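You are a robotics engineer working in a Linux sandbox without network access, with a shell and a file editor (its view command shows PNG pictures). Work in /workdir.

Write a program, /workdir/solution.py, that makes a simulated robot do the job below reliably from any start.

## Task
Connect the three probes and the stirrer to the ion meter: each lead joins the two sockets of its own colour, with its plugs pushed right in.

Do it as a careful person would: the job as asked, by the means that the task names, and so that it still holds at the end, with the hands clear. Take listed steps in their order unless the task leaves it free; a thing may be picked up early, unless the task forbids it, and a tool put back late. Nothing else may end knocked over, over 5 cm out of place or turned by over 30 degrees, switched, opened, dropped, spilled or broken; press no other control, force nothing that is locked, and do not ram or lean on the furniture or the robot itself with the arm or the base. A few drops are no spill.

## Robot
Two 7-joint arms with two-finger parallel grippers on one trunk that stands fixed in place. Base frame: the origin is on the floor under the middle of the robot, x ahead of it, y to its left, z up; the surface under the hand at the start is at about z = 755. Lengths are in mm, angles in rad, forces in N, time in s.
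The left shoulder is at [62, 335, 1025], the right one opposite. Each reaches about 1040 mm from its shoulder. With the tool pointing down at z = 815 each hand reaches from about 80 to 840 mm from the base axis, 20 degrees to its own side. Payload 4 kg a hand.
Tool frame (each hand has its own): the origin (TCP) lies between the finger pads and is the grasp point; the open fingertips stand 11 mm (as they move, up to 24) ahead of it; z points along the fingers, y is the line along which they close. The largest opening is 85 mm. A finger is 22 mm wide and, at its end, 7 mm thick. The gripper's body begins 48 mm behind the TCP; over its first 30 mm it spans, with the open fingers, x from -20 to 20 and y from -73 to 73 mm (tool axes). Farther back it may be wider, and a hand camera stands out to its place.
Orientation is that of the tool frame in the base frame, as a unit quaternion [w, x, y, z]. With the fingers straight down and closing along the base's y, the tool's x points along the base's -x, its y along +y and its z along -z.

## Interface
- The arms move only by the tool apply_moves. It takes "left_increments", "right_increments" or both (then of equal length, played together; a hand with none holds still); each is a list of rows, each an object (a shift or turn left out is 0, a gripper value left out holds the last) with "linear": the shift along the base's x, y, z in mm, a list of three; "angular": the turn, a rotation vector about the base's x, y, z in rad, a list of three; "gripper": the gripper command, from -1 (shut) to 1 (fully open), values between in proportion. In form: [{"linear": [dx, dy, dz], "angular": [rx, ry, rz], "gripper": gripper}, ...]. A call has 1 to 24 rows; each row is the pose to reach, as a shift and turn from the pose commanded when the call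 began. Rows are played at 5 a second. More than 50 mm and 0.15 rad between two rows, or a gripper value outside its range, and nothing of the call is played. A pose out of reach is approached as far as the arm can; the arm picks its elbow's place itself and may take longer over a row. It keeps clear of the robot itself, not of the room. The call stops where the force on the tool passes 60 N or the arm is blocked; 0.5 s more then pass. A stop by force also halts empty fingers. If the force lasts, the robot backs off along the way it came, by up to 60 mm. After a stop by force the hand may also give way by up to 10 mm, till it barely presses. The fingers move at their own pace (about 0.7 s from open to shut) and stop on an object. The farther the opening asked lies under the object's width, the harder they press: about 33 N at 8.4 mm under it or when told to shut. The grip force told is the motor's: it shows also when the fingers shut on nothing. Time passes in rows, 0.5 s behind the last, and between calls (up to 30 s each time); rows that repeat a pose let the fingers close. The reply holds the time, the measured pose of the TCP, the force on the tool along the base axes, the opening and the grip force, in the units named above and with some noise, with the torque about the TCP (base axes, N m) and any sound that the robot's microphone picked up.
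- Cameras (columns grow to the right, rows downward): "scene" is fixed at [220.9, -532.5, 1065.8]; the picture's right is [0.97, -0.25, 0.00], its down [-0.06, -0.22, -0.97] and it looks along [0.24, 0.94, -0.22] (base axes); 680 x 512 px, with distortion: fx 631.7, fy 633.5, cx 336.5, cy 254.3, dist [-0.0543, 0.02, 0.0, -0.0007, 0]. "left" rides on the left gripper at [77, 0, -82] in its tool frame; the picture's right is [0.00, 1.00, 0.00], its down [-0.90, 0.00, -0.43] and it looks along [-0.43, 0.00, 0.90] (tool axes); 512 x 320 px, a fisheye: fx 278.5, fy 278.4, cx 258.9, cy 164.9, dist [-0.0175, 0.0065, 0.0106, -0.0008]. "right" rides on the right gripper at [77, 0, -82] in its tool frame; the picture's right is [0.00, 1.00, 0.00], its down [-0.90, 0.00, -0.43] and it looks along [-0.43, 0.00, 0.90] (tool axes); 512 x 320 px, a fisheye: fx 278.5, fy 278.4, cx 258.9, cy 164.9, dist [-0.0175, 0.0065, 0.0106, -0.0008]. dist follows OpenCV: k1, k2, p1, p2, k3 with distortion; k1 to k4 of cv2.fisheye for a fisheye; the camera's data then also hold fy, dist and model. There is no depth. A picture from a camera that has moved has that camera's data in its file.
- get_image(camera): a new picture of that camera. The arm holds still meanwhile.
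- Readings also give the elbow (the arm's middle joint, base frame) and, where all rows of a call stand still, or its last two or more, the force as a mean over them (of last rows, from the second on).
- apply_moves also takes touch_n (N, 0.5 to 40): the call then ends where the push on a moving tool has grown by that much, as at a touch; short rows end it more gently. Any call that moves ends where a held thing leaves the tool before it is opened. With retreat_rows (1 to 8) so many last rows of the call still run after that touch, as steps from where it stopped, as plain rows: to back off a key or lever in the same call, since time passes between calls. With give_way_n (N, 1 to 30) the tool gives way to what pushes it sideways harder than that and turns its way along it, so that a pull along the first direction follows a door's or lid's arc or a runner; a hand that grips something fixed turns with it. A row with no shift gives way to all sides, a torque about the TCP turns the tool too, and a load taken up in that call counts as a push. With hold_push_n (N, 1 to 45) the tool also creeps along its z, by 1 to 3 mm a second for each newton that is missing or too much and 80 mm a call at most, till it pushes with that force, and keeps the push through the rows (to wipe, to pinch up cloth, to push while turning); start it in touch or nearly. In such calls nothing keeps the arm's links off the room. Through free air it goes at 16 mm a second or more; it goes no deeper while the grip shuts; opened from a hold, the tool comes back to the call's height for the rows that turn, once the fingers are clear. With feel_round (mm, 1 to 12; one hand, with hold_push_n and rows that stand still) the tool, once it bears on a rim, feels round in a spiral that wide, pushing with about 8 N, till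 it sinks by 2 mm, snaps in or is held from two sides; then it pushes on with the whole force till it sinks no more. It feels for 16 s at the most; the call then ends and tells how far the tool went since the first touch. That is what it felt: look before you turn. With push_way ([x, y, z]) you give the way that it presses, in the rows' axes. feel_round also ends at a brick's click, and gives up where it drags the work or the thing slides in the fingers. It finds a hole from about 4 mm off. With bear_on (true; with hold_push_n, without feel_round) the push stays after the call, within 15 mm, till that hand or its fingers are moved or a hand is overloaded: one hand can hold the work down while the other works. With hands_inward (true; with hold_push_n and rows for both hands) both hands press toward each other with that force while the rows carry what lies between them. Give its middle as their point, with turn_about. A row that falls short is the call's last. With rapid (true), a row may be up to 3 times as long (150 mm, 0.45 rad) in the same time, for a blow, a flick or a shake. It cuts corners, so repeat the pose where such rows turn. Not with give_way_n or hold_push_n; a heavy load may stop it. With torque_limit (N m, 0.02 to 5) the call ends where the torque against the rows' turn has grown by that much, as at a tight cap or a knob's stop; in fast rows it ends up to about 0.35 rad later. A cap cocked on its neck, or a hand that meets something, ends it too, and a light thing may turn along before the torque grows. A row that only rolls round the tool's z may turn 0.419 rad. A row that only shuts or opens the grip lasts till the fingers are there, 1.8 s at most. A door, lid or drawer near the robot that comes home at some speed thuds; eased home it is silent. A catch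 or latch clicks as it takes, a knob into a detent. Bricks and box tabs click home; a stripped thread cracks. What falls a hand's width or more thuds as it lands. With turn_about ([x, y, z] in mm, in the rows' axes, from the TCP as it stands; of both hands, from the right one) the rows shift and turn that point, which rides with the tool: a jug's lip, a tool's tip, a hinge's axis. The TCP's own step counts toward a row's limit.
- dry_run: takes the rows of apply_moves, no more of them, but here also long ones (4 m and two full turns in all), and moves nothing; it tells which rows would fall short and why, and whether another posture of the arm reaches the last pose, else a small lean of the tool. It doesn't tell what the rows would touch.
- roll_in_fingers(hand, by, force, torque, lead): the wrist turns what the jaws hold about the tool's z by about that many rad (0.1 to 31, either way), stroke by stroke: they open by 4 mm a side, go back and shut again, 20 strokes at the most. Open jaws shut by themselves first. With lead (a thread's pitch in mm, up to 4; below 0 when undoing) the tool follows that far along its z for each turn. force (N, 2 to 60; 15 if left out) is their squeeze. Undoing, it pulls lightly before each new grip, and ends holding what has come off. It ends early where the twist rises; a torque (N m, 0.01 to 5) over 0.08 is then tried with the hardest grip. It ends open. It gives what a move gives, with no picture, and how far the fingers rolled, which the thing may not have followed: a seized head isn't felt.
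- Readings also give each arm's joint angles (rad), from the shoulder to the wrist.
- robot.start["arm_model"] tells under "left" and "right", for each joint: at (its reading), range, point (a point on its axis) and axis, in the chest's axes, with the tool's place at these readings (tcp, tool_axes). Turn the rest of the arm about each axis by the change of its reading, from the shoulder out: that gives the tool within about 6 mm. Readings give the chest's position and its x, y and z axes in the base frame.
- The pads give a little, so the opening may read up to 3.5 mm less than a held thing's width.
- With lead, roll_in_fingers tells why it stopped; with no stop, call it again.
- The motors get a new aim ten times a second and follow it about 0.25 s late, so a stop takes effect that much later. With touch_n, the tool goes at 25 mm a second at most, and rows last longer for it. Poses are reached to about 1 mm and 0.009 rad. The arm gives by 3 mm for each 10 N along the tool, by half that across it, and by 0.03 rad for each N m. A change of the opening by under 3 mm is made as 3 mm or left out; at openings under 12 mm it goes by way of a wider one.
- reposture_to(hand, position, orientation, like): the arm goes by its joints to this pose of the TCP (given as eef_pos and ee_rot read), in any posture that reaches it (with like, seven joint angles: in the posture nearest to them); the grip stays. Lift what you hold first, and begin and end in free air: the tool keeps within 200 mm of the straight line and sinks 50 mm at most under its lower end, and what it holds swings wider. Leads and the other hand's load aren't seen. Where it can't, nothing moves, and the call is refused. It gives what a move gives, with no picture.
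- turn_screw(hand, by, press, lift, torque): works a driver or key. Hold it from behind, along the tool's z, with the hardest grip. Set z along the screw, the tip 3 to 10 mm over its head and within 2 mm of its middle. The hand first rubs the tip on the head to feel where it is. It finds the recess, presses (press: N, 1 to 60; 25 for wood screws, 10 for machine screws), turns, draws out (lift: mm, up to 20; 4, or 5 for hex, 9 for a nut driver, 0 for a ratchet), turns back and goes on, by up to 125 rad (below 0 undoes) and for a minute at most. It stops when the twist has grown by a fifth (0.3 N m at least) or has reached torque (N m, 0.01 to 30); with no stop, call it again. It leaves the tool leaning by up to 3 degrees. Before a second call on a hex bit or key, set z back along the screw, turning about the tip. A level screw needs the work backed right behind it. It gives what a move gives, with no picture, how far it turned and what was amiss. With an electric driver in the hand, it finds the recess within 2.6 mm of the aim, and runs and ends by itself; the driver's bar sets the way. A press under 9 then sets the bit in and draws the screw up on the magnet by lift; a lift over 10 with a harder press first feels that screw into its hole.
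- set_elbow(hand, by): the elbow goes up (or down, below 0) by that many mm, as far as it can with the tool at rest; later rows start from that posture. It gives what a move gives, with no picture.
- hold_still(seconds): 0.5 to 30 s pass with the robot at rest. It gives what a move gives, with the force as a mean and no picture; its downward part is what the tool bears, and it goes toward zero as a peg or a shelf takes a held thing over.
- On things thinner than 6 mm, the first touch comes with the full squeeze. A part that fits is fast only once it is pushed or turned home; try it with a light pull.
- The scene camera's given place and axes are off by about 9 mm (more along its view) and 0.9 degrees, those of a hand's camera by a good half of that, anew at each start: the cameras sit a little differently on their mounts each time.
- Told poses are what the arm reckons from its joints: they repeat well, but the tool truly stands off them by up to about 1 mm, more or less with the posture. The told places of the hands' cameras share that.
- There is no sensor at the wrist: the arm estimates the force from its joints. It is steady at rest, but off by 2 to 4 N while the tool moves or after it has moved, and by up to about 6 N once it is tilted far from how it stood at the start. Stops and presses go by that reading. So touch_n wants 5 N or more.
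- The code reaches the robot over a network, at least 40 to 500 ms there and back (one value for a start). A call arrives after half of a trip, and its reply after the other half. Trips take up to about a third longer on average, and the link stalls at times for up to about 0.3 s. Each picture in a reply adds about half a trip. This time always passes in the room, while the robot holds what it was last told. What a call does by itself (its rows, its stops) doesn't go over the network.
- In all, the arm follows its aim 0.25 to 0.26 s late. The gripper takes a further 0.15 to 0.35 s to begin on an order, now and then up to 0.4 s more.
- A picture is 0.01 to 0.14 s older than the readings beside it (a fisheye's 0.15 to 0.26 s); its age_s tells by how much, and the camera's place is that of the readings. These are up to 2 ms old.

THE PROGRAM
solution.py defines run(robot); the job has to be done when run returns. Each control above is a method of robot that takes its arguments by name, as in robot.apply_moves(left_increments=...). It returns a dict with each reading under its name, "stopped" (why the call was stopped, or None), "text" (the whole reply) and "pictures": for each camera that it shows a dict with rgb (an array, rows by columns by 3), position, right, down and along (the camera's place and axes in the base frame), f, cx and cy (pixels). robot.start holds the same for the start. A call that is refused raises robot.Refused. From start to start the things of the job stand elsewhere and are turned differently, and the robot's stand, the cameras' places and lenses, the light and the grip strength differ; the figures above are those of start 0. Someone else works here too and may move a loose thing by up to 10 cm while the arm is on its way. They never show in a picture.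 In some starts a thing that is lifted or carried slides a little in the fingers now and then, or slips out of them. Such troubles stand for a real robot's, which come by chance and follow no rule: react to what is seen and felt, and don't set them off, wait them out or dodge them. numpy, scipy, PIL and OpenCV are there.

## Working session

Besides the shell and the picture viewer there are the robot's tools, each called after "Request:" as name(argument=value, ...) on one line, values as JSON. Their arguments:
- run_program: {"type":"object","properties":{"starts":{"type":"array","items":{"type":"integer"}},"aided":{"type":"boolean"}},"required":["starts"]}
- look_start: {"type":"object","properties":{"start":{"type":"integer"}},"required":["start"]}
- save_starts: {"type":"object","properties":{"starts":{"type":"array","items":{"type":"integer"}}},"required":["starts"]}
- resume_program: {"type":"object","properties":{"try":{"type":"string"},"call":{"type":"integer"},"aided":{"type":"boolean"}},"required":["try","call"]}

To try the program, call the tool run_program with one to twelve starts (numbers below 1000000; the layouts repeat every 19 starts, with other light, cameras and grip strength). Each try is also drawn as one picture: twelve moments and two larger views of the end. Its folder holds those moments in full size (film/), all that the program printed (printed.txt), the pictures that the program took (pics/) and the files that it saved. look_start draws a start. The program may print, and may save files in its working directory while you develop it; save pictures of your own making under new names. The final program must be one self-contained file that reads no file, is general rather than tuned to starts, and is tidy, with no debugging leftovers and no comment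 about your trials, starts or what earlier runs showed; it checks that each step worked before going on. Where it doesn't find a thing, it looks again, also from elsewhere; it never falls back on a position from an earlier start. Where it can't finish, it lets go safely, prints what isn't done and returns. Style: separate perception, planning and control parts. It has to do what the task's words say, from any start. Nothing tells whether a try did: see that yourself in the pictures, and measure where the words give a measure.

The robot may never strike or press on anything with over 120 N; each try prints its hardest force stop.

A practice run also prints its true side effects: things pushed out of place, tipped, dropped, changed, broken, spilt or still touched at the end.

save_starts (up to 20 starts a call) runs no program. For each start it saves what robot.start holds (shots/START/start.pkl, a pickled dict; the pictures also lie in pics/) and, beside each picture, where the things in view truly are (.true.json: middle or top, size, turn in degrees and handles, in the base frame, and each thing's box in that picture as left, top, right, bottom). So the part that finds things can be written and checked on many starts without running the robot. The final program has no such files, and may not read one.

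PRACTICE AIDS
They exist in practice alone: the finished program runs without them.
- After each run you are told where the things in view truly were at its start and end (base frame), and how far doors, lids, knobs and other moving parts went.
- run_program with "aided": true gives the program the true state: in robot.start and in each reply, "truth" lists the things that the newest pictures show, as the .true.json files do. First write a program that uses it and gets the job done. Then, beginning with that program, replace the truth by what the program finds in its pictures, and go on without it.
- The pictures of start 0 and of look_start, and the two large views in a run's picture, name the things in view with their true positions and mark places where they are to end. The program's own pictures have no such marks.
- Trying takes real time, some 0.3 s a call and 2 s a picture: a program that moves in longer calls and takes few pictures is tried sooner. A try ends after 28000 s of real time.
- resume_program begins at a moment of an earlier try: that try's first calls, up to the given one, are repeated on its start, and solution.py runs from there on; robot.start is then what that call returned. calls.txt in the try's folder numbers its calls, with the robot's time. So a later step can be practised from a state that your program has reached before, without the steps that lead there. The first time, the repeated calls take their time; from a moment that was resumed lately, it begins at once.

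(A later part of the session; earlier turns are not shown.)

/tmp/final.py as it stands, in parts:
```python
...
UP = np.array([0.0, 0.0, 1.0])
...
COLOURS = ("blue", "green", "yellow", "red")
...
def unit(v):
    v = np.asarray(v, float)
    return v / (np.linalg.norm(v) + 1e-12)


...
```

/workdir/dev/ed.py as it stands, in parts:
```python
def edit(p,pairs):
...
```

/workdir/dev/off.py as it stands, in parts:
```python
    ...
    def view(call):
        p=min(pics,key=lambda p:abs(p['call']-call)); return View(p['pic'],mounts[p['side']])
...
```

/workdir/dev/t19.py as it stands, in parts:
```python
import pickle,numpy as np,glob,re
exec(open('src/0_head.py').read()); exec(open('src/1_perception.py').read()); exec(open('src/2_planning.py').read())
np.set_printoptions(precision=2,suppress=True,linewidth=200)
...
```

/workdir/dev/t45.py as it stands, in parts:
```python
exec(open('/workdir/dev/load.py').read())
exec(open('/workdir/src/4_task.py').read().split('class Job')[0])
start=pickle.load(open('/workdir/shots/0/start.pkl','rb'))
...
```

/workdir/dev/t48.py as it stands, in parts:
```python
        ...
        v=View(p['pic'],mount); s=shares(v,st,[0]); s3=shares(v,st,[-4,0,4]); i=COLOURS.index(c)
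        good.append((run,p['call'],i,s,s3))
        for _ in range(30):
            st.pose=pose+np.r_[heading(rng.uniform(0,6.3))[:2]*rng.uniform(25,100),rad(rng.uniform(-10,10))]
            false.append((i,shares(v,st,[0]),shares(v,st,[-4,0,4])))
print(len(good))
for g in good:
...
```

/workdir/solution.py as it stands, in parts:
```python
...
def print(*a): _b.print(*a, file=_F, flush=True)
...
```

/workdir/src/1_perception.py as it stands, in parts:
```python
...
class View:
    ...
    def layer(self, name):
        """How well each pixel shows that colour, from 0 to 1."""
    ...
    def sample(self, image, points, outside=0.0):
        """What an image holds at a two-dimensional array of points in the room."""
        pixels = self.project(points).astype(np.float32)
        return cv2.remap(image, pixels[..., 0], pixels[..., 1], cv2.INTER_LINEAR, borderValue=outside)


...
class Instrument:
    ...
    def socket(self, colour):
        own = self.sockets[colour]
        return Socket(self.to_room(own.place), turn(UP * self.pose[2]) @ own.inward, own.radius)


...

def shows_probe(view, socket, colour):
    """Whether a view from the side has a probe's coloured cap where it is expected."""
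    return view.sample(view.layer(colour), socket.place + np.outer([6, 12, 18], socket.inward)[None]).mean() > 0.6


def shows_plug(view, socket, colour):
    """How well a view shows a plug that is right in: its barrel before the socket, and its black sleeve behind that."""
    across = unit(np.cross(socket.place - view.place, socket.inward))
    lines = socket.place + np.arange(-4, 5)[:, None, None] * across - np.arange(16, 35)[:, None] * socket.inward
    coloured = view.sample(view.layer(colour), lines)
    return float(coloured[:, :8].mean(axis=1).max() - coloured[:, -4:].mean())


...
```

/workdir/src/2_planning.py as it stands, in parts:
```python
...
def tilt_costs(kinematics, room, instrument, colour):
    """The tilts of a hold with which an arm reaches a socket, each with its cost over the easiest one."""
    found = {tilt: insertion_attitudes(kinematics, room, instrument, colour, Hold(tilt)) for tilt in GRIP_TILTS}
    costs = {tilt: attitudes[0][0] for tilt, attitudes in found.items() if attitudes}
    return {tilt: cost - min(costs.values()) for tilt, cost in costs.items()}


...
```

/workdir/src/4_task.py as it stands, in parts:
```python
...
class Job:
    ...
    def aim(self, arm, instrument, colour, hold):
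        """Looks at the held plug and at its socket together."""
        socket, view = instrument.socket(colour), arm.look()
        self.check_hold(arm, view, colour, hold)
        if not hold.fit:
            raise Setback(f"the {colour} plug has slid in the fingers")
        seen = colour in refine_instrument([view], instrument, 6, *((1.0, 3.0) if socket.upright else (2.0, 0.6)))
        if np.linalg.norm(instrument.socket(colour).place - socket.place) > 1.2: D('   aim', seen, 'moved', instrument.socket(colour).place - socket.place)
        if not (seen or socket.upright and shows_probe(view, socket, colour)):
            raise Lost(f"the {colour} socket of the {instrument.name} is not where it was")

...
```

```bash
cd /workdir && cat > /tmp/e.py <<'E'
exec(open('/workdir/dev/ed.py').read())
edit('src/1_perception.py',[
(("def shows_probe(view","def shows_plug("),
'''def shows_probes(view, stand):
    """Whether a view from the side has the probes' coloured caps where they are expected, some cords apart."""
    shares = []
    for colour in COLOURS[:3]:
        top = stand.socket(colour).place
        across = np.outer([-4, 0, 4], unit(np.cross(top - view.place, UP)))
        shares.append(view.sample(view.layer(colour), top + across[:, None] - np.outer([6, 12, 18], UP)).mean())
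    return np.mean(shares) > 0.45


'''),
])
edit('src/2_planning.py',[
('''    """The tilts of a hold with which an arm reaches a socket, each with its cost over the easiest one."""
''','''    """The tilts of a hold with which an arm reaches a socket. Those that are clearly harder than the best cost more."""
'''),
("return {tilt: cost - min(costs.values()) for tilt, cost in costs.items()}","return {tilt: max(cost - min(costs.values()) - 1, 0) for tilt, cost in costs.items()}"),
])
edit('src/4_task.py',[("shows_probe(view, socket, colour)","shows_probes(view, instrument)")])
E
python3 /tmp/e.py && python3 final.py && python3 -m py_compile solution.py && cat > dev/t49.py <<'E'
src=open('/workdir/dev/t48.py').read()
src=src.replace("good.append((run,p['call'],i,s,s3))","good.append(shows_probes(v,st))").replace("false.append((i,shares(v,st,[0]),shares(v,st,[-4,0,4])))","false.append(shows_probes(v,st))").split("print(len(good))")[0]
exec(src); print(len(good),np.mean(good),np.mean(false))
E
python3 dev/t49.py; diff dev/solution_028.py solution.py | grep -c '^[<>]'; grep -n -E '\bD\(|debug|truth|pickle|\bopen\(' solution.py; md5sum solution.py
python3 - <<'E'
for s in (95010,333440,612019,447719,723466,158313,280015,839008,506123,66013,912345,404040,171013,757591,222229,638414): print(s,s%19,end='; ')
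E
```

```text
used once: []
attrs never read: set()
1862 lines
62 1.0 0.02849462365591398
91
367f427dec08fa74a5f2d72ae32dac92  solution.py
95010 10; 333440 9; 612019 10; 447719 3; 723466 3; 158313 5; 280015 12; 839008 6; 506123 1; 66013 7; 912345 3; 404040 5; 171013 13; 757591 4; 222229 5; 638414 14; 
```

Request:
run_program(starts=[95010,380015,506123,757591,589008,817011,638414,133018,839008,66013,612019,475016])

```text
start 95010: the program ran to its end; ended at 924 s after 571 calls; force stops 0; side effects: none; picture: runs/030_start95010/film.png
truly, at the start (base frame, mm): yellow lead middle [448.0, 205.0, 758.0]; yellow lead plug middle [430.0, -36.0, 761.0], turned -4.0 degrees; yellow lead plug middle [470.0, 445.0, 761.0], turned -5.0 degrees; blue lead middle [520.0, 160.0, 759.0]; blue lead plug middle [505.0, -80.0, 761.0], turned -9.0 degrees; blue lead plug middle [524.0, 400.0, 761.0], turned -4.0 degrees; red lead middle [514.0, 85.0, 758.0]; red lead plug middle [451.0, -144.0, 761.0], turned -16.0 degrees; red lead plug middle [550.0, 321.0, 761.0], turned -5.0 degrees; green lead middle [562.0, 91.0, 758.0]; green lead plug middle [519.0, -147.0, 761.0], turned -11.0 degrees; green lead plug middle [609.0, 328.0, 761.0], turned -11.0 degrees; liquid chromatograph power switch middle [625.0, -160.0, 809.0], turned to 24.0 degrees (shut 0.0, open 24.0); liquid chromatograph pump key middle [626.0, -220.0, 838.0], slid to -0.0 (shut 0.0, open 3.0); autosampler drawer middle [703.0, -252.0, 959.0], slid to 0.0 (shut 0.0, open 150.0); liquid chromatograph prime key middle [626.0, -270.0, 838.0], slid to -0.0 (shut 0.0, open 3.0)
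truly, at the end (base frame, mm): yellow lead middle [662.0, 216.0, 855.0]; yellow lead plug middle [678.0, 68.0, 789.0], turned -5.0 degrees; yellow lead plug middle [758.0, 278.0, 933.0], turned -170.0 degrees; blue lead middle [637.0, 297.0, 850.0]; blue lead plug middle [686.0, 159.0, 789.0], turned 83.0 degrees; blue lead plug middle [714.0, 346.0, 934.0], turned -127.0 degrees; red lead middle [572.0, 119.0, 770.0]; red lead plug middle [674.0, 21.0, 789.0], turned 80.0 degrees; red lead plug middle [700.0, 242.0, 789.0], turned -140.0 degrees; green lead middle [654.0, 252.0, 839.0]; green lead plug middle [682.0, 114.0, 789.0], turned 82.0 degrees; green lead plug middle [736.0, 312.0, 934.0], turned -127.0 degrees; liquid chromatograph pump key middle [626.0, -220.0, 838.0], slid to -0.0 (shut 0.0, open 3.0); liquid chromatograph prime key middle [626.0, -270.0, 838.0], slid to -0.0 (shut 0.0, open 3.0); autosampler drawer middle [703.0, -252.0, 959.0], slid to 0.0 (shut 0.0, open 150.0); liquid chromatograph power switch middle [625.0, -160.0, 809.0], turned to 24.0 degrees (shut 0.0, open 24.0)
truly, parts that move: liquid chromatograph power switch turns from 0 (shut) to 24 (open) degrees: 24 at the start, 24 to 24 on the way, 24 at the end; liquid chromatograph pump key slides from 0 (shut) to 3 (open) mm: -0 at the start, -0 to -0 on the way, -0 at the end; autosampler drawer slides from 0 (shut) to 150 (open) mm: 0 at the start, 0 to 0 on the way, 0 at the end; liquid chromatograph prime key slides from 0 (shut) to 3 (open) mm: -0 at the start, -0 to -0 on the way, -0 at the end; liquid chromatograph stop key slides from 0 (shut) to 3 (open) mm: -0 at the start, -0 to -0 on the way, -0 at the end; liquid chromatograph inject key slides from 0 (shut) to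 3 (open) mm: -0 at the start, -0 to -0 on the way, -0 at the end; column cabinet drawer slides from 0 (shut) to 360 (open) mm: 0 at the start, 0 to 0 on the way, 0 at the end

start 380015: the program ran to its end; ended at 873 s after 513 calls; force stops 0; side effects: none; picture: runs/030_start380015/film.png
truly, at the start (base frame, mm): yellow lead middle [463.0, 183.0, 758.0]; yellow lead plug middle [463.0, -58.0, 761.0], turned 0.0 degrees; yellow lead plug middle [467.0, 425.0, 761.0], turned 0.0 degrees; blue lead middle [519.0, 207.0, 759.0]; blue lead plug middle [510.0, -34.0, 761.0], turned 81.0 degrees; blue lead plug middle [521.0, 448.0, 761.0], turned -3.0 degrees; red lead middle [515.0, 74.0, 758.0]; red lead plug middle [490.0, -161.0, 761.0], turned 2.0 degrees; red lead plug middle [544.0, 311.0, 761.0], turned 81.0 degrees; green lead middle [571.0, 104.0, 758.0]; green lead plug middle [543.0, -136.0, 761.0], turned -7.0 degrees; green lead plug middle [602.0, 343.0, 761.0], turned -7.0 degrees; probe stand middle [747.0, 295.0, 837.0], turned -59.0 degrees; liquid chromatograph power switch middle [625.0, -160.0, 809.0], turned to 24.0 degrees (shut 0.0, open 24.0); liquid chromatograph pump key middle [626.0, -220.0, 838.0], slid to -0.0 (shut 0.0, open 3.0); autosampler drawer middle [703.0, -252.0, 959.0], slid to 0.0 (shut 0.0, open 150.0)
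truly, at the end (base frame, mm): yellow lead middle [651.0, 188.0, 853.0]; yellow lead plug middle [668.0, 47.0, 789.0], turned 87.0 degrees; yellow lead plug middle [745.0, 248.0, 933.0], turned -174.0 degrees; blue lead middle [611.0, 251.0, 866.0]; blue lead plug middle [671.0, 138.0, 789.0], turned -38.0 degrees; blue lead plug middle [704.0, 316.0, 933.0], turned -175.0 degrees; red lead middle [583.0, 138.0, 787.0]; red lead plug middle [667.0, 1.0, 789.0], turned 1.0 degrees; red lead plug middle [687.0, 213.0, 789.0], turned 124.0 degrees; green lead middle [621.0, 209.0, 857.0]; green lead plug middle [669.0, 93.0, 789.0], turned 88.0 degrees; green lead plug middle [724.0, 282.0, 933.0], turned -84.0 degrees; autosampler drawer middle [703.0, -252.0, 959.0], slid to 0.0 (shut 0.0, open 150.0); liquid chromatograph power switch middle [625.0, -160.0, 809.0], turned to 24.0 degrees (shut 0.0, open 24.0); liquid chromatograph purge dial middle [604.0, -420.0, 825.0], turned to 0.0 degrees (shut 0.0, open 90.0)
truly, parts that move: liquid chromatograph power switch turns from 0 (shut) to 24 (open) degrees: 24 at the start, 24 to 24 on the way, 24 at the end; liquid chromatograph pump key slides from 0 (shut) to 3 (open) mm: -0 at the start, -0 to -0 on the way, -0 at the end; autosampler drawer slides from 0 (shut) to 150 (open) mm: 0 at the start, 0 to 0 on the way, 0 at the end; liquid chromatograph stop key slides from 0 (shut) to 3 (open) mm: -0 at the start, -0 to -0 on the way, -0 at the end; liquid chromatograph inject key slides from 0 (shut) to 3 (open) mm: -0 at the start, -0 to -0 on the way, -0 at the end; liquid chromatograph prime key slides from 0 (shut) to 3 (open) mm: -0 at the start, -0 to -0 on the way, -0 at the end; column cabinet drawer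 slides from 0 (shut) to 360 (open) mm: 0 at the start, 0 to 0 on the way, 0 at the end; liquid chromatograph purge dial turns from 0 (shut) to 90 (open) degrees: 0 at the start, 0 to 0 on the way, 0 at the end

start 506123: the program ran to its end; ended at 1058 s after 536 calls; force stops 0; side effects: none; picture: runs/030_start506123/film.png
truly, at the start (base frame, mm): yellow lead middle [372.0, 78.0, 758.0]; yellow lead plug middle [371.0, -164.0, 761.0], turned -2.0 degrees; yellow lead plug middle [383.0, 320.0, 761.0], turned -1.0 degrees; blue lead middle [342.0, 213.0, 758.0]; blue lead plug middle [343.0, -29.0, 761.0], turned 0.0 degrees; blue lead plug middle [345.0, 454.0, 761.0], turned 0.0 degrees; red lead middle [403.0, 169.0, 758.0]; red lead plug middle [393.0, -73.0, 761.0], turned -4.0 degrees; red lead plug middle [413.0, 411.0, 761.0], turned -3.0 degrees; green lead middle [437.0, 209.0, 758.0]; green lead plug middle [424.0, -32.0, 761.0], turned -4.0 degrees; green lead plug middle [455.0, 450.0, 761.0], turned -3.0 degrees; liquid chromatograph power switch middle [475.0, -160.0, 809.0], turned to 24.0 degrees (shut 0.0, open 24.0); liquid chromatograph pump key middle [476.0, -220.0, 838.0], slid to -0.0 (shut 0.0, open 3.0); autosampler drawer middle [553.0, -252.0, 959.0], slid to 0.0 (shut 0.0, open 150.0); probe stand middle [576.0, 303.0, 837.0], turned -76.0 degrees
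truly, at the end (base frame, mm): yellow lead middle [499.0, 176.0, 853.0]; yellow lead plug middle [524.0, 21.0, 789.0], turned 56.0 degrees; yellow lead plug middle [560.0, 258.0, 933.0], turned 171.0 degrees; blue lead middle [489.0, 207.0, 892.0]; blue lead plug middle [503.0, 110.0, 789.0], turned -16.0 degrees; blue lead plug middle [541.0, 335.0, 933.0], turned 148.0 degrees; red lead middle [420.0, 102.0, 772.0]; red lead plug middle [534.0, -25.0, 789.0], turned 39.0 degrees; red lead plug middle [495.0, 241.0, 789.0], turned -77.0 degrees; green lead middle [475.0, 174.0, 854.0]; green lead plug middle [513.0, 65.0, 789.0], turned 28.0 degrees; green lead plug middle [550.0, 296.0, 933.0], turned 148.0 degrees; liquid chromatograph stop key middle [476.0, -415.0, 1103.0], slid to -0.0 (shut 0.0, open 3.0); liquid chromatograph inject key middle [476.0, -415.0, 1139.0], slid to -0.0 (shut 0.0, open 3.0); autosampler drawer middle [553.0, -252.0, 959.0], slid to 0.0 (shut 0.0, open 150.0); liquid chromatograph pump key middle [476.0, -220.0, 838.0], slid to -0.0 (shut 0.0, open 3.0)
truly, parts that move: liquid chromatograph power switch turns from 0 (shut) to 24 (open) degrees: 24 at the start, 24 to 24 on the way, 24 at the end; liquid chromatograph pump key slides from 0 (shut) to 3 (open) mm: -0 at the start, -0 to -0 on the way, -0 at the end; autosampler drawer slides from 0 (shut) to 150 (open) mm: 0 at the start, 0 to 0 on the way, 0 at the end; liquid chromatograph prime key slides from 0 (shut) to 3 (open) mm: -0 at the start, -0 to -0 on the way, -0 at the end; liquid chromatograph stop key slides from 0 (shut) to 3 (open) mm: -0 at the start, -0 to -0 on the way, -0 at the end; liquid chromatograph inject key slides from 0 (shut) to 3 (open) mm: -0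 at the start, -0 to -0 on the way, -0 at the end; column cabinet drawer slides from 0 (shut) to 360 (open) mm: 0 at the start, 0 to 0 on the way, 0 at the end

start 757591: the program ran to its end; ended at 1129 s after 521 calls; force stops 0; side effects: none; picture: runs/030_start757591/film.png
truly, at the start (base frame, mm): yellow lead middle [317.0, 211.0, 758.0]; yellow lead plug middle [314.0, -30.0, 761.0], turned -1.0 degrees; yellow lead plug middle [325.0, 453.0, 761.0], turned -4.0 degrees; blue lead middle [359.0, 144.0, 758.0]; blue lead plug middle [370.0, -96.0, 761.0], turned 5.0 degrees; blue lead plug middle [401.0, 378.0, 762.0], turned 69.0 degrees; red lead middle [401.0, 232.0, 758.0]; red lead plug middle [382.0, -7.0, 761.0], turned -1.0 degrees; red lead plug middle [419.0, 472.0, 761.0], turned -3.0 degrees; green lead middle [419.0, 159.0, 758.0]; green lead plug middle [433.0, -78.0, 761.0], turned -7.0 degrees; green lead plug middle [382.0, 394.0, 761.0], turned -12.0 degrees; autosampler drawer middle [553.0, -202.0, 959.0], slid to 0.0 (shut 0.0, open 150.0); liquid chromatograph power switch middle [475.0, -110.0, 809.0], turned to 24.0 degrees (shut 0.0, open 24.0); liquid chromatograph pump key middle [476.0, -170.0, 838.0], slid to -0.0 (shut 0.0, open 3.0); liquid chromatograph prime key middle [476.0, -220.0, 838.0], slid to -0.0 (shut 0.0, open 3.0)
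truly, at the end (base frame, mm): yellow lead middle [482.0, 220.0, 855.0]; yellow lead plug middle [496.0, 91.0, 789.0], turned -8.0 degrees; yellow lead plug middle [572.0, 320.0, 934.0], turned 153.0 degrees; blue lead middle [503.0, 283.0, 877.0]; blue lead plug middle [520.0, 180.0, 789.0], turned 67.0 degrees; blue lead plug middle [555.0, 398.0, 933.0], turned 23.0 degrees; red lead middle [403.0, 218.0, 794.0]; red lead plug middle [484.0, 47.0, 789.0], turned 34.0 degrees; red lead plug middle [507.0, 306.0, 789.0], turned -80.0 degrees; green lead middle [475.0, 246.0, 864.0]; green lead plug middle [508.0, 135.0, 789.0], turned 77.0 degrees; green lead plug middle [563.0, 360.0, 933.0], turned -162.0 degrees; liquid chromatograph stop key middle [476.0, -365.0, 1103.0], slid to -0.0 (shut 0.0, open 3.0); liquid chromatograph inject key middle [476.0, -365.0, 1139.0], slid to -0.0 (shut 0.0, open 3.0); autosampler drawer middle [553.0, -202.0, 959.0], slid to 0.0 (shut 0.0, open 150.0); liquid chromatograph prime key middle [476.0, -220.0, 838.0], slid to -0.0 (shut 0.0, open 3.0)
truly, parts that move: autosampler drawer slides from 0 (shut) to 150 (open) mm: 0 at the start, 0 to 0 on the way, 0 at the end; liquid chromatograph power switch turns from 0 (shut) to 24 (open) degrees: 24 at the start, 24 to 24 on the way, 24 at the end; liquid chromatograph pump key slides from 0 (shut) to 3 (open) mm: -0 at the start, -0 to -0 on the way, -0 at the end; liquid chromatograph prime key slides from 0 (shut) to 3 (open) mm: -0 at the start, -0 to -0 on the way, -0 at the end; liquid chromatograph stop key slides from 0 (shut) to 3 (open) mm: -0 at the start, -0 to -0 on the way, -0 at the end; liquid chromatograph inject key slides from 0 (shut) to 3 (open) mm: -0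 at the start, -0 to -0 on the way, -0 at the end; column cabinet drawer slides from 0 (shut) to 360 (open) mm: 0 at the start, 0 to 0 on the way, 0 at the end

start 589008: the program ran to its end; ended at 1116 s after 563 calls; force stops 0; side effects: none; picture: runs/030_start589008/film.png
truly, at the start (base frame, mm): yellow lead middle [337.0, 219.0, 758.0]; yellow lead plug middle [347.0, -21.0, 761.0], turned 7.0 degrees; yellow lead plug middle [333.0, 457.0, 761.0], turned 4.0 degrees; blue lead middle [359.0, 305.0, 758.0]; blue lead plug middle [374.0, 67.0, 761.0], turned 8.0 degrees; blue lead plug middle [341.0, 543.0, 761.0], turned 3.0 degrees; red lead middle [409.0, 220.0, 758.0]; red lead plug middle [410.0, -22.0, 761.0], turned 1.0 degrees; red lead plug middle [401.0, 460.0, 761.0], turned 97.0 degrees; green lead middle [430.0, 290.0, 758.0]; green lead plug middle [449.0, 50.0, 761.0], turned 4.0 degrees; green lead plug middle [411.0, 527.0, 761.0], turned 1.0 degrees; autosampler drawer middle [553.0, -152.0, 959.0], slid to 0.0 (shut 0.0, open 150.0); liquid chromatograph power switch middle [475.0, -60.0, 809.0], turned to 24.0 degrees (shut 0.0, open 24.0); liquid chromatograph pump key middle [476.0, -120.0, 838.0], slid to -0.0 (shut 0.0, open 3.0); ion meter middle [593.0, 150.0, 794.0], turned -92.0 degrees
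truly, at the end (base frame, mm): yellow lead middle [500.0, 251.0, 863.0]; yellow lead plug middle [494.0, 131.0, 789.0], turned 56.0 degrees; yellow lead plug middle [597.0, 351.0, 934.0], turned 155.0 degrees; blue lead middle [509.0, 335.0, 867.0]; blue lead plug middle [497.0, 223.0, 789.0], turned 83.0 degrees; blue lead plug middle [611.0, 430.0, 933.0], turned 154.0 degrees; red lead middle [407.0, 236.0, 769.0]; red lead plug middle [492.0, 85.0, 789.0], turned 44.0 degrees; red lead plug middle [530.0, 363.0, 789.0], turned -100.0 degrees; green lead middle [507.0, 295.0, 856.0]; green lead plug middle [496.0, 177.0, 789.0], turned 28.0 degrees; green lead plug middle [604.0, 390.0, 934.0], turned 155.0 degrees; autosampler drawer middle [553.0, -152.0, 959.0], slid to 0.0 (shut 0.0, open 150.0); liquid chromatograph prime key middle [476.0, -170.0, 838.0], slid to -0.0 (shut 0.0, open 3.0); liquid chromatograph pump key middle [476.0, -120.0, 838.0], slid to -0.0 (shut 0.0, open 3.0); liquid chromatograph purge dial middle [454.0, -320.0, 825.0], turned to 0.0 degrees (shut 0.0, open 90.0)
truly, parts that move: autosampler drawer slides from 0 (shut) to 150 (open) mm: 0 at the start, 0 to 0 on the way, 0 at the end; liquid chromatograph power switch turns from 0 (shut) to 24 (open) degrees: 24 at the start, 24 to 24 on the way, 24 at the end; liquid chromatograph pump key slides from 0 (shut) to 3 (open) mm: -0 at the start, -0 to -0 on the way, -0 at the end; liquid chromatograph prime key slides from 0 (shut) to 3 (open) mm: -0 at the start, -0 to -0 on the way, -0 at the end; liquid chromatograph stop key slides from 0 (shut) to 3 (open) mm: -0 at the start, -0 to -0 on the way, -0 at the end; liquid chromatograph inject key slides from 0 (shut) to 3 (open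) mm: -0 at the start, -0 to -0 on the way, -0 at the end; column cabinet drawer slides from 0 (shut) to 360 (open) mm: 0 at the start, 0 to 0 on the way, 0 at the end; liquid chromatograph purge dial turns from 0 (shut) to 90 (open) degrees: 0 at the start, 0 to 0 on the way, 0 at the end

start 817011: the program ran to its end; ended at 929 s after 571 calls; force stops 0; side effects: none; picture: runs/030_start817011/film.png
truly, at the start (base frame, mm): yellow lead middle [398.0, 265.0, 758.0]; yellow lead plug middle [390.0, 24.0, 761.0], turned -2.0 degrees; yellow lead plug middle [410.0, 507.0, 761.0], turned -2.0 degrees; blue lead middle [480.0, 138.0, 758.0]; blue lead plug middle [492.0, -103.0, 761.0], turned 6.0 degrees; blue lead plug middle [464.0, 379.0, 761.0], turned 6.0 degrees; red lead middle [491.0, 84.0, 758.0]; red lead plug middle [543.0, -152.0, 761.0], turned 7.0 degrees; red lead plug middle [417.0, 313.0, 761.0], turned 19.0 degrees; green lead middle [541.0, 195.0, 758.0]; green lead plug middle [542.0, -47.0, 761.0], turned 0.0 degrees; green lead plug middle [543.0, 436.0, 761.0], turned 0.0 degrees; liquid chromatograph power switch middle [575.0, -110.0, 809.0], turned to 24.0 degrees (shut 0.0, open 24.0); liquid chromatograph pump key middle [576.0, -170.0, 838.0], slid to -0.0 (shut 0.0, open 3.0); autosampler drawer middle [653.0, -202.0, 959.0], slid to 0.0 (shut 0.0, open 150.0); liquid chromatograph prime key middle [576.0, -220.0, 838.0], slid to -0.0 (shut 0.0, open 3.0)
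truly, at the end (base frame, mm): yellow lead middle [569.0, 211.0, 857.0]; yellow lead plug middle [585.0, 98.0, 789.0], turned 47.0 degrees; yellow lead plug middle [653.0, 306.0, 933.0], turned 158.0 degrees; blue lead middle [577.0, 305.0, 853.0]; blue lead plug middle [594.0, 189.0, 789.0], turned 64.0 degrees; blue lead plug middle [649.0, 386.0, 933.0], turned -112.0 degrees; red lead middle [485.0, 146.0, 771.0]; red lead plug middle [581.0, 52.0, 789.0], turned 10.0 degrees; red lead plug middle [586.0, 301.0, 789.0], turned 97.0 degrees; green lead middle [569.0, 265.0, 844.0]; green lead plug middle [590.0, 144.0, 789.0], turned 28.0 degrees; green lead plug middle [651.0, 346.0, 933.0], turned 154.0 degrees; autosampler drawer middle [653.0, -202.0, 959.0], slid to 0.0 (shut 0.0, open 150.0); liquid chromatograph prime key middle [576.0, -220.0, 838.0], slid to -0.0 (shut 0.0, open 3.0); liquid chromatograph pump key middle [576.0, -170.0, 838.0], slid to -0.0 (shut 0.0, open 3.0); liquid chromatograph power switch middle [575.0, -110.0, 809.0], turned to 24.0 degrees (shut 0.0, open 24.0)
truly, parts that move: liquid chromatograph power switch turns from 0 (shut) to 24 (open) degrees: 24 at the start, 24 to 24 on the way, 24 at the end; liquid chromatograph pump key slides from 0 (shut) to 3 (open) mm: -0 at the start, -0 to -0 on the way, -0 at the end; autosampler drawer slides from 0 (shut) to 150 (open) mm: 0 at the start, 0 to 0 on the way, 0 at the end; liquid chromatograph prime key slides from 0 (shut) to 3 (open) mm: -0 at the start, -0 to -0 on the way, -0 at the end; liquid chromatograph stop key slides from 0 (shut) to 3 (open) mm: -0 at the start, -0 to -0 on the way, -0 at the end; liquid chromatograph inject key slides from 0 (shut) to 3 (open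) mm: -0 at the start, -0 to -0 on the way, -0 at the end; column cabinet drawer slides from 0 (shut) to 360 (open) mm: 0 at the start, 0 to 0 on the way, 0 at the end

start 638414: the program ran to its end; ended at 837 s after 520 calls; force stops 0; side effects: none; picture: runs/030_start638414/film.png
truly, at the start (base frame, mm): yellow lead middle [437.0, 85.0, 758.0]; yellow lead plug middle [438.0, -155.0, 761.0], turned 2.0 degrees; yellow lead plug middle [488.0, 317.0, 761.0], turned 70.0 degrees; blue lead middle [491.0, 70.0, 757.0]; blue lead plug middle [539.0, -166.0, 761.0], turned 16.0 degrees; blue lead plug middle [448.0, 307.0, 761.0], turned 3.0 degrees; red lead middle [506.0, 151.0, 758.0]; red lead plug middle [498.0, -89.0, 761.0], turned 7.0 degrees; red lead plug middle [519.0, 393.0, 761.0], turned -1.0 degrees; green lead middle [545.0, 154.0, 758.0]; green lead plug middle [537.0, -88.0, 761.0], turned -2.0 degrees; green lead plug middle [556.0, 395.0, 761.0], turned -2.0 degrees; liquid chromatograph power switch middle [575.0, -160.0, 809.0], turned to 24.0 degrees (shut 0.0, open 24.0); liquid chromatograph pump key middle [576.0, -220.0, 838.0], slid to -0.0 (shut 0.0, open 3.0); autosampler drawer middle [653.0, -252.0, 959.0], slid to 0.0 (shut 0.0, open 150.0); liquid chromatograph prime key middle [576.0, -270.0, 838.0], slid to -0.0 (shut 0.0, open 3.0)
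truly, at the end (base frame, mm): yellow lead middle [601.0, 152.0, 851.0]; yellow lead plug middle [585.0, 41.0, 789.0], turned -19.0 degrees; yellow lead plug middle [703.0, 224.0, 933.0], turned 160.0 degrees; blue lead middle [616.0, 242.0, 848.0]; blue lead plug middle [598.0, 132.0, 789.0], turned 64.0 degrees; blue lead plug middle [702.0, 304.0, 934.0], turned -114.0 degrees; red lead middle [492.0, 108.0, 772.0]; red lead plug middle [578.0, -5.0, 788.0], turned 3.0 degrees; red lead plug middle [636.0, 221.0, 789.0], turned -87.0 degrees; green lead middle [604.0, 197.0, 844.0]; green lead plug middle [591.0, 87.0, 789.0], turned 19.0 degrees; green lead plug middle [702.0, 264.0, 934.0], turned -174.0 degrees; liquid chromatograph pump key middle [576.0, -220.0, 838.0], slid to -0.0 (shut 0.0, open 3.0); autosampler drawer middle [653.0, -252.0, 959.0], slid to 0.0 (shut 0.0, open 150.0); liquid chromatograph prime key middle [576.0, -270.0, 838.0], slid to -0.0 (shut 0.0, open 3.0); liquid chromatograph power switch middle [575.0, -160.0, 809.0], turned to 24.0 degrees (shut 0.0, open 24.0)
truly, parts that move: liquid chromatograph power switch turns from 0 (shut) to 24 (open) degrees: 24 at the start, 24 to 24 on the way, 24 at the end; liquid chromatograph pump key slides from 0 (shut) to 3 (open) mm: -0 at the start, -0 to -0 on the way, -0 at the end; autosampler drawer slides from 0 (shut) to 150 (open) mm: 0 at the start, 0 to 0 on the way, 0 at the end; liquid chromatograph prime key slides from 0 (shut) to 3 (open) mm: -0 at the start, -0 to -0 on the way, -0 at the end; liquid chromatograph stop key slides from 0 (shut) to 3 (open) mm: -0 at the start, -0 to -0 on the way, -0 at the end; liquid chromatograph inject key slides from 0 (shut) to 3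 (open) mm: -0 at the start, -0 to -0 on the way, -0 at the end; column cabinet drawer slides from 0 (shut) to 360 (open) mm: 0 at the start, 0 to 0 on the way, 0 at the end

start 133018: the program ran to its end; ended at 893 s after 531 calls; force stops 0; side effects: none; picture: runs/030_start133018/film.png
truly, at the start (base frame, mm): yellow lead middle [346.0, 123.0, 758.0]; yellow lead plug middle [336.0, -119.0, 761.0], turned -3.0 degrees; yellow lead plug middle [360.0, 364.0, 761.0], turned -3.0 degrees; blue lead middle [415.0, 132.0, 758.0]; blue lead plug middle [410.0, -110.0, 761.0], turned -1.0 degrees; blue lead plug middle [424.0, 373.0, 761.0], turned -1.0 degrees; red lead middle [491.0, 126.0, 759.0]; red lead plug middle [488.0, -115.0, 761.0], turned -4.0 degrees; red lead plug middle [479.0, 366.0, 761.0], turned 3.0 degrees; green lead middle [497.0, 203.0, 758.0]; green lead plug middle [499.0, -37.0, 761.0], turned 0.0 degrees; green lead plug middle [492.0, 444.0, 761.0], turned 3.0 degrees; liquid chromatograph power switch middle [525.0, -160.0, 809.0], turned to 24.0 degrees (shut 0.0, open 24.0); liquid chromatograph pump key middle [526.0, -220.0, 838.0], slid to -0.0 (shut 0.0, open 3.0); autosampler drawer middle [603.0, -252.0, 959.0], slid to 0.0 (shut 0.0, open 150.0); liquid chromatograph prime key middle [526.0, -270.0, 838.0], slid to -0.0 (shut 0.0, open 3.0)
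truly, at the end (base frame, mm): yellow lead middle [560.0, 126.0, 853.0]; yellow lead plug middle [587.0, 29.0, 789.0], turned 14.0 degrees; yellow lead plug middle [632.0, 209.0, 933.0], turned 158.0 degrees; blue lead middle [551.0, 209.0, 854.0]; blue lead plug middle [590.0, 121.0, 789.0], turned -54.0 degrees; blue lead plug middle [627.0, 289.0, 933.0], turned 159.0 degrees; red lead middle [461.0, 92.0, 770.0]; red lead plug middle [586.0, -17.0, 789.0], turned 81.0 degrees; red lead plug middle [565.0, 206.0, 789.0], turned -88.0 degrees; green lead middle [563.0, 186.0, 833.0]; green lead plug middle [589.0, 75.0, 789.0], turned -54.0 degrees; green lead plug middle [629.0, 250.0, 933.0], turned 159.0 degrees; autosampler drawer middle [603.0, -252.0, 959.0], slid to 0.0 (shut 0.0, open 150.0); liquid chromatograph prime key middle [526.0, -270.0, 838.0], slid to -0.0 (shut 0.0, open 3.0); liquid chromatograph power switch middle [525.0, -160.0, 809.0], turned to 24.0 degrees (shut 0.0, open 24.0); water eluent bottle middle [730.0, -220.0, 1301.0], turned -90.0 degrees
truly, parts that move: liquid chromatograph power switch turns from 0 (shut) to 24 (open) degrees: 24 at the start, 24 to 24 on the way, 24 at the end; liquid chromatograph pump key slides from 0 (shut) to 3 (open) mm: -0 at the start, -0 to -0 on the way, -0 at the end; autosampler drawer slides from 0 (shut) to 150 (open) mm: 0 at the start, 0 to 0 on the way, 0 at the end; liquid chromatograph prime key slides from 0 (shut) to 3 (open) mm: -0 at the start, -0 to -0 on the way, -0 at the end; liquid chromatograph stop key slides from 0 (shut) to 3 (open) mm: -0 at the start, -0 to -0 on the way, -0 at the end; liquid chromatograph inject key slides from 0 (shut) to 3 (open) mm: -0 at the start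, -0 to -0 on the way, -0 at the end

start 839008: the program ran to its end; ended at 985 s after 575 calls; force stops 0; side effects: none; picture: runs/030_start839008/film.png
truly, at the start (base frame, mm): yellow lead middle [418.0, 203.0, 758.0]; yellow lead plug middle [414.0, -39.0, 761.0], turned -1.0 degrees; yellow lead plug middle [426.0, 444.0, 761.0], turned -1.0 degrees; blue lead middle [445.0, 295.0, 758.0]; blue lead plug middle [457.0, 54.0, 761.0], turned 3.0 degrees; blue lead plug middle [437.0, 537.0, 761.0], turned 3.0 degrees; red lead middle [497.0, 262.0, 758.0]; red lead plug middle [507.0, 21.0, 761.0], turned 2.0 degrees; red lead plug middle [490.0, 504.0, 761.0], turned 2.0 degrees; green lead middle [554.0, 279.0, 758.0]; green lead plug middle [542.0, 37.0, 761.0], turned -3.0 degrees; green lead plug middle [569.0, 520.0, 761.0], turned -3.0 degrees; liquid chromatograph power switch middle [575.0, -60.0, 809.0], turned to 24.0 degrees (shut 0.0, open 24.0); liquid chromatograph pump key middle [576.0, -120.0, 838.0], slid to -0.0 (shut 0.0, open 3.0); liquid chromatograph prime key middle [576.0, -170.0, 838.0], slid to -0.0 (shut 0.0, open 3.0); autosampler drawer middle [653.0, -152.0, 959.0], slid to 0.0 (shut 0.0, open 150.0)
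truly, at the end (base frame, mm): yellow lead middle [566.0, 234.0, 853.0]; yellow lead plug middle [599.0, 123.0, 789.0], turned 74.0 degrees; yellow lead plug middle [644.0, 322.0, 933.0], turned 157.0 degrees; blue lead middle [575.0, 316.0, 853.0]; blue lead plug middle [616.0, 213.0, 789.0], turned 77.0 degrees; blue lead plug middle [642.0, 402.0, 933.0], turned 158.0 degrees; red lead middle [476.0, 217.0, 768.0]; red lead plug middle [590.0, 78.0, 789.0], turned 74.0 degrees; red lead plug middle [577.0, 320.0, 789.0], turned -89.0 degrees; green lead middle [576.0, 296.0, 828.0]; green lead plug middle [607.0, 168.0, 789.0], turned 73.0 degrees; green lead plug middle [643.0, 362.0, 934.0], turned 156.0 degrees; liquid chromatograph stop key middle [576.0, -315.0, 1103.0], slid to -0.0 (shut 0.0, open 3.0); liquid chromatograph inject key middle [576.0, -315.0, 1139.0], slid to -0.0 (shut 0.0, open 3.0); liquid chromatograph prime key middle [576.0, -170.0, 838.0], slid to -0.0 (shut 0.0, open 3.0); autosampler drawer middle [653.0, -152.0, 959.0], slid to 0.0 (shut 0.0, open 150.0)
truly, parts that move: liquid chromatograph power switch turns from 0 (shut) to 24 (open) degrees: 24 at the start, 24 to 24 on the way, 24 at the end; liquid chromatograph pump key slides from 0 (shut) to 3 (open) mm: -0 at the start, -0 to -0 on the way, -0 at the end; liquid chromatograph prime key slides from 0 (shut) to 3 (open) mm: -0 at the start, -0 to -0 on the way, -0 at the end; autosampler drawer slides from 0 (shut) to 150 (open) mm: 0 at the start, 0 to 0 on the way, 0 at the end; liquid chromatograph stop key slides from 0 (shut) to 3 (open) mm: -0 at the start, -0 to -0 on the way, -0 at the end; liquid chromatograph inject key slides from 0 (shut) to 3 (open) mm: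 -0 at the start, -0 to -0 on the way, -0 at the end; liquid chromatograph purge dial turns from 0 (shut) to 90 (open) degrees: 0 at the start, 0 to 0 on the way, 0 at the end

start 66013: the program ran to its end; ended at 909 s after 496 calls; force stops 0; side effects: none; picture: runs/030_start66013/film.png
truly, at the start (base frame, mm): yellow lead middle [385.0, 146.0, 760.0]; yellow lead plug middle [394.0, -96.0, 761.0], turned -178.0 degrees; yellow lead plug middle [362.0, 387.0, 761.0], turned 13.0 degrees; blue lead middle [378.0, 198.0, 758.0]; blue lead plug middle [358.0, -32.0, 761.0], turned 15.0 degrees; blue lead plug middle [396.0, 434.0, 761.0], turned 8.0 degrees; red lead middle [429.0, 231.0, 758.0]; red lead plug middle [433.0, -11.0, 761.0], turned 1.0 degrees; red lead plug middle [429.0, 473.0, 761.0], turned 1.0 degrees; green lead middle [496.0, 260.0, 758.0]; green lead plug middle [509.0, 19.0, 761.0], turned 3.0 degrees; green lead plug middle [488.0, 502.0, 761.0], turned 3.0 degrees; probe stand middle [653.0, 336.0, 837.0], turned -84.0 degrees; autosampler drawer middle [603.0, -202.0, 959.0], slid to 0.0 (shut 0.0, open 150.0); liquid chromatograph pump key middle [526.0, -170.0, 838.0], slid to -0.0 (shut 0.0, open 3.0); liquid chromatograph power switch middle [525.0, -110.0, 809.0], turned to 24.0 degrees (shut 0.0, open 24.0)
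truly, at the end (base frame, mm): yellow lead middle [569.0, 191.0, 846.0]; yellow lead plug middle [586.0, 71.0, 789.0], turned -86.0 degrees; yellow lead plug middle [631.0, 294.0, 933.0], turned 158.0 degrees; blue lead middle [546.0, 266.0, 864.0]; blue lead plug middle [580.0, 162.0, 789.0], turned 67.0 degrees; blue lead plug middle [624.0, 373.0, 933.0], turned 160.0 degrees; red lead middle [476.0, 121.0, 774.0]; red lead plug middle [589.0, 25.0, 789.0], turned 86.0 degrees; red lead plug middle [564.0, 287.0, 789.0], turned -85.0 degrees; green lead middle [551.0, 238.0, 847.0]; green lead plug middle [583.0, 117.0, 789.0], turned 61.0 degrees; green lead plug middle [627.0, 334.0, 933.0], turned 160.0 degrees; autosampler drawer middle [603.0, -202.0, 959.0], slid to 0.0 (shut 0.0, open 150.0); liquid chromatograph pump key middle [526.0, -170.0, 838.0], slid to -0.0 (shut 0.0, open 3.0); liquid chromatograph power switch middle [525.0, -110.0, 809.0], turned to 24.0 degrees (shut 0.0, open 24.0); liquid chromatograph purge dial middle [504.0, -370.0, 825.0], turned to 0.0 degrees (shut 0.0, open 90.0)
truly, parts that move: autosampler drawer slides from 0 (shut) to 150 (open) mm: 0 at the start, 0 to 0 on the way, 0 at the end; liquid chromatograph pump key slides from 0 (shut) to 3 (open) mm: -0 at the start, -0 to -0 on the way, -0 at the end; liquid chromatograph power switch turns from 0 (shut) to 24 (open) degrees: 24 at the start, 24 to 24 on the way, 24 at the end; liquid chromatograph stop key slides from 0 (shut) to 3 (open) mm: -0 at the start, -0 to -0 on the way, -0 at the end; liquid chromatograph inject key slides from 0 (shut) to 3 (open) mm: -0 at the start, -0 to -0 on the way, -0 at the end; liquid chromatograph prime key slides from 0 (shut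) to 3 (open) mm: -0 at the start, -0 to -0 on the way, -0 at the end; liquid chromatograph purge dial turns from 0 (shut) to 90 (open) degrees: 0 at the start, 0 to 0 on the way, 0 at the end

start 612019: the program ran to its end; ended at 923 s after 529 calls; force stops 0; side effects: none; picture: runs/030_start612019/film.png
truly, at the start (base frame, mm): yellow lead middle [448.0, 205.0, 758.0]; yellow lead plug middle [430.0, -36.0, 761.0], turned -4.0 degrees; yellow lead plug middle [470.0, 445.0, 761.0], turned -5.0 degrees; blue lead middle [520.0, 160.0, 759.0]; blue lead plug middle [505.0, -80.0, 761.0], turned -9.0 degrees; blue lead plug middle [524.0, 400.0, 761.0], turned -4.0 degrees; red lead middle [514.0, 85.0, 758.0]; red lead plug middle [451.0, -144.0, 761.0], turned -16.0 degrees; red lead plug middle [550.0, 321.0, 761.0], turned -5.0 degrees; green lead middle [562.0, 91.0, 758.0]; green lead plug middle [519.0, -147.0, 761.0], turned -11.0 degrees; green lead plug middle [609.0, 328.0, 761.0], turned -11.0 degrees; liquid chromatograph power switch middle [625.0, -160.0, 809.0], turned to 24.0 degrees (shut 0.0, open 24.0); liquid chromatograph pump key middle [626.0, -220.0, 838.0], slid to -0.0 (shut 0.0, open 3.0); autosampler drawer middle [703.0, -252.0, 959.0], slid to 0.0 (shut 0.0, open 150.0); liquid chromatograph prime key middle [626.0, -270.0, 838.0], slid to -0.0 (shut 0.0, open 3.0)
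truly, at the end (base frame, mm): yellow lead middle [662.0, 215.0, 855.0]; yellow lead plug middle [678.0, 68.0, 789.0], turned 5.0 degrees; yellow lead plug middle [758.0, 278.0, 933.0], turned -172.0 degrees; blue lead middle [640.0, 298.0, 850.0]; blue lead plug middle [686.0, 159.0, 789.0], turned 83.0 degrees; blue lead plug middle [716.0, 346.0, 933.0], turned -128.0 degrees; red lead middle [572.0, 120.0, 770.0]; red lead plug middle [674.0, 22.0, 789.0], turned 80.0 degrees; red lead plug middle [701.0, 242.0, 789.0], turned 179.0 degrees; green lead middle [657.0, 251.0, 842.0]; green lead plug middle [682.0, 114.0, 789.0], turned 82.0 degrees; green lead plug middle [737.0, 312.0, 933.0], turned -127.0 degrees; liquid chromatograph pump key middle [626.0, -220.0, 838.0], slid to -0.0 (shut 0.0, open 3.0); autosampler drawer middle [703.0, -252.0, 959.0], slid to 0.0 (shut 0.0, open 150.0); liquid chromatograph power switch middle [625.0, -160.0, 809.0], turned to 24.0 degrees (shut 0.0, open 24.0); liquid chromatograph purge dial middle [604.0, -420.0, 825.0], turned to 0.0 degrees (shut 0.0, open 90.0)
truly, parts that move: liquid chromatograph power switch turns from 0 (shut) to 24 (open) degrees: 24 at the start, 24 to 24 on the way, 24 at the end; liquid chromatograph pump key slides from 0 (shut) to 3 (open) mm: -0 at the start, -0 to -0 on the way, -0 at the end; autosampler drawer slides from 0 (shut) to 150 (open) mm: 0 at the start, 0 to 0 on the way, 0 at the end; liquid chromatograph prime key slides from 0 (shut) to 3 (open) mm: -0 at the start, -0 to -0 on the way, -0 at the end; liquid chromatograph stop key slides from 0 (shut) to 3 (open) mm: -0 at the start, -0 to -0 on the way, -0 at the end; liquid chromatograph inject key slides from 0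 (shut) to 3 (open) mm: -0 at the start, -0 to -0 on the way, -0 at the end; column cabinet drawer slides from 0 (shut) to 360 (open) mm: 0 at the start, 0 to 0 on the way, 0 at the end; liquid chromatograph purge dial turns from 0 (shut) to 90 (open) degrees: 0 at the start, 0 to 0 on the way, 0 at the end

start 475016: the program ran to its end; ended at 1095 s after 507 calls; force stops 0; side effects: none; picture: runs/030_start475016/film.png
truly, at the start (base frame, mm): yellow lead middle [372.0, 91.0, 758.0]; yellow lead plug middle [400.0, -149.0, 761.0], turned 6.0 degrees; yellow lead plug middle [347.0, 331.0, 761.0], turned 7.0 degrees; blue lead middle [380.0, 130.0, 759.0]; blue lead plug middle [344.0, -106.0, 761.0], turned -2.0 degrees; blue lead plug middle [403.0, 368.0, 761.0], turned -1.0 degrees; red lead middle [415.0, 198.0, 758.0]; red lead plug middle [372.0, -40.0, 761.0], turned 73.0 degrees; red lead plug middle [449.0, 438.0, 761.0], turned -10.0 degrees; green lead middle [459.0, 130.0, 758.0]; green lead plug middle [444.0, -112.0, 761.0], turned -4.0 degrees; green lead plug middle [478.0, 371.0, 761.0], turned -4.0 degrees; probe stand middle [628.0, 286.0, 837.0], turned -95.0 degrees; autosampler drawer middle [603.0, -252.0, 959.0], slid to 0.0 (shut 0.0, open 150.0); liquid chromatograph power switch middle [525.0, -160.0, 809.0], turned to 24.0 degrees (shut 0.0, open 24.0); liquid chromatograph pump key middle [526.0, -220.0, 838.0], slid to -0.0 (shut 0.0, open 3.0)
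truly, at the end (base frame, mm): yellow lead middle [514.0, 146.0, 852.0]; yellow lead plug middle [530.0, 39.0, 789.0], turned 43.0 degrees; yellow lead plug middle [598.0, 249.0, 933.0], turned 154.0 degrees; blue lead middle [511.0, 236.0, 861.0]; blue lead plug middle [531.0, 130.0, 789.0], turned 25.0 degrees; blue lead plug middle [606.0, 328.0, 933.0], turned 155.0 degrees; red lead middle [463.0, 123.0, 786.0]; red lead plug middle [529.0, -8.0, 789.0], turned 89.0 degrees; red lead plug middle [531.0, 255.0, 789.0], turned -96.0 degrees; green lead middle [514.0, 188.0, 848.0]; green lead plug middle [531.0, 84.0, 788.0], turned 43.0 degrees; green lead plug middle [602.0, 289.0, 933.0], turned -161.0 degrees; liquid chromatograph stop key middle [526.0, -415.0, 1103.0], slid to -0.0 (shut 0.0, open 3.0); liquid chromatograph inject key middle [526.0, -415.0, 1139.0], slid to -0.0 (shut 0.0, open 3.0); autosampler drawer middle [603.0, -252.0, 959.0], slid to 0.0 (shut 0.0, open 150.0); liquid chromatograph pump key middle [526.0, -220.0, 838.0], slid to -0.0 (shut 0.0, open 3.0)
truly, parts that move: autosampler drawer slides from 0 (shut) to 150 (open) mm: 0 at the start, 0 to 0 on the way, 0 at the end; liquid chromatograph power switch turns from 0 (shut) to 24 (open) degrees: 24 at the start, 24 to 24 on the way, 24 at the end; liquid chromatograph pump key slides from 0 (shut) to 3 (open) mm: -0 at the start, -0 to -0 on the way, -0 at the end; liquid chromatograph prime key slides from 0 (shut) to 3 (open) mm: -0 at the start, -0 to -0 on the way, -0 at the end; liquid chromatograph stop key slides from 0 (shut) to 3 (open) mm: -0 at the start, -0 to -0 on the way, -0 at the end; liquid chromatograph inject key slides from 0 (shut) to 3 (open) mm: -0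 at the start, -0 to -0 on the way, -0 at the end; liquid chromatograph purge dial turns from 0 (shut) to 90 (open) degrees: 0 at the start, 0 to 0 on the way, 0 at the end; column cabinet drawer slides from 0 (shut) to 360 (open) mm: 0 at the start, 0 to 0 on the way, 0 at the end
```

```bash
cd /workdir && md5sum solution.py runs/030_start*/solution.py | awk '{print $1}' | sort | uniq -c; for d in runs/030_start*; do echo "$d: $(wc -c < $d/printed.txt) bytes printed"; cat $d/printed.txt; done; ls runs/030_start95010/film | tail -4; python3 - <<'E'
import glob,cv2,numpy as np
ims=[]
for d in sorted(glob.glob('/workdir/runs/030_start*')):
    im=cv2.imread(d+'/film.png')[400:600,960:1280]
    im=cv2.resize(im,None,fx=1.5,fy=1.5,interpolation=cv2.INTER_CUBIC)
    cv2.putText(im,d.split('start')[1],(4,290),0,0.6,(255,0,255),2); ims.append(im)
cv2.imwrite('/workdir/v/ends030.png',np.vstack([np.hstack(ims[i:i+4]) for i in range(0,12,4)]))
E
grep -n -E '\bD\(|debug|truth|pickle|\bopen\(|imwrite' solution.py; grep -n '#' solution.py | grep -v '=====' 
```

```text
     13 367f427dec08fa74a5f2d72ae32dac92
runs/030_start133018: 0 bytes printed
runs/030_start380015: 0 bytes printed
runs/030_start475016: 0 bytes printed
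runs/030_start506123: 0 bytes printed
runs/030_start589008: 0 bytes printed
runs/030_start612019: 0 bytes printed
runs/030_start638414: 0 bytes printed
runs/030_start66013: 0 bytes printed
runs/030_start757591: 0 bytes printed
runs/030_start817011: 0 bytes printed
runs/030_start839008: 0 bytes printed
runs/030_start95010: 0 bytes printed
08_599s.png
09_702s.png
10_820s.png
11_924s.png
21:# A plug, from its tip: steel pin, coloured barrel, black sleeve, cord.
31:# The hand camera's place in the tool frame.
61:# Perception
513:# Planning
549:    JOINT_GIVE = np.array([1.1e-6] * 4 + [0.65e-6] * 3)  # rad per N mm
550:    TOOL_GIVE = 0.23  # mm per N
1067:# Control
1072:# Where the pin is tried round a socket's reckoned place: across the fingers, and along them.
1075:# How a plug is pushed until it goes home: lift and swing of its pin in degrees, and the most force.
1362:# The job
1377:# Target in the instrument's frame, distance, and in degrees: bearing, slant, roll and depth.
1397:# A socket is given up after so many tries, or once the pushes have shoved its instrument that far.
1401:# A way to get at a loose plug. Without a grasp, the plug is first to be drawn out by its cord.
1430:    # ---- finding things
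1537:    # ---- handling a lead
1795:    # ---- the whole job
```

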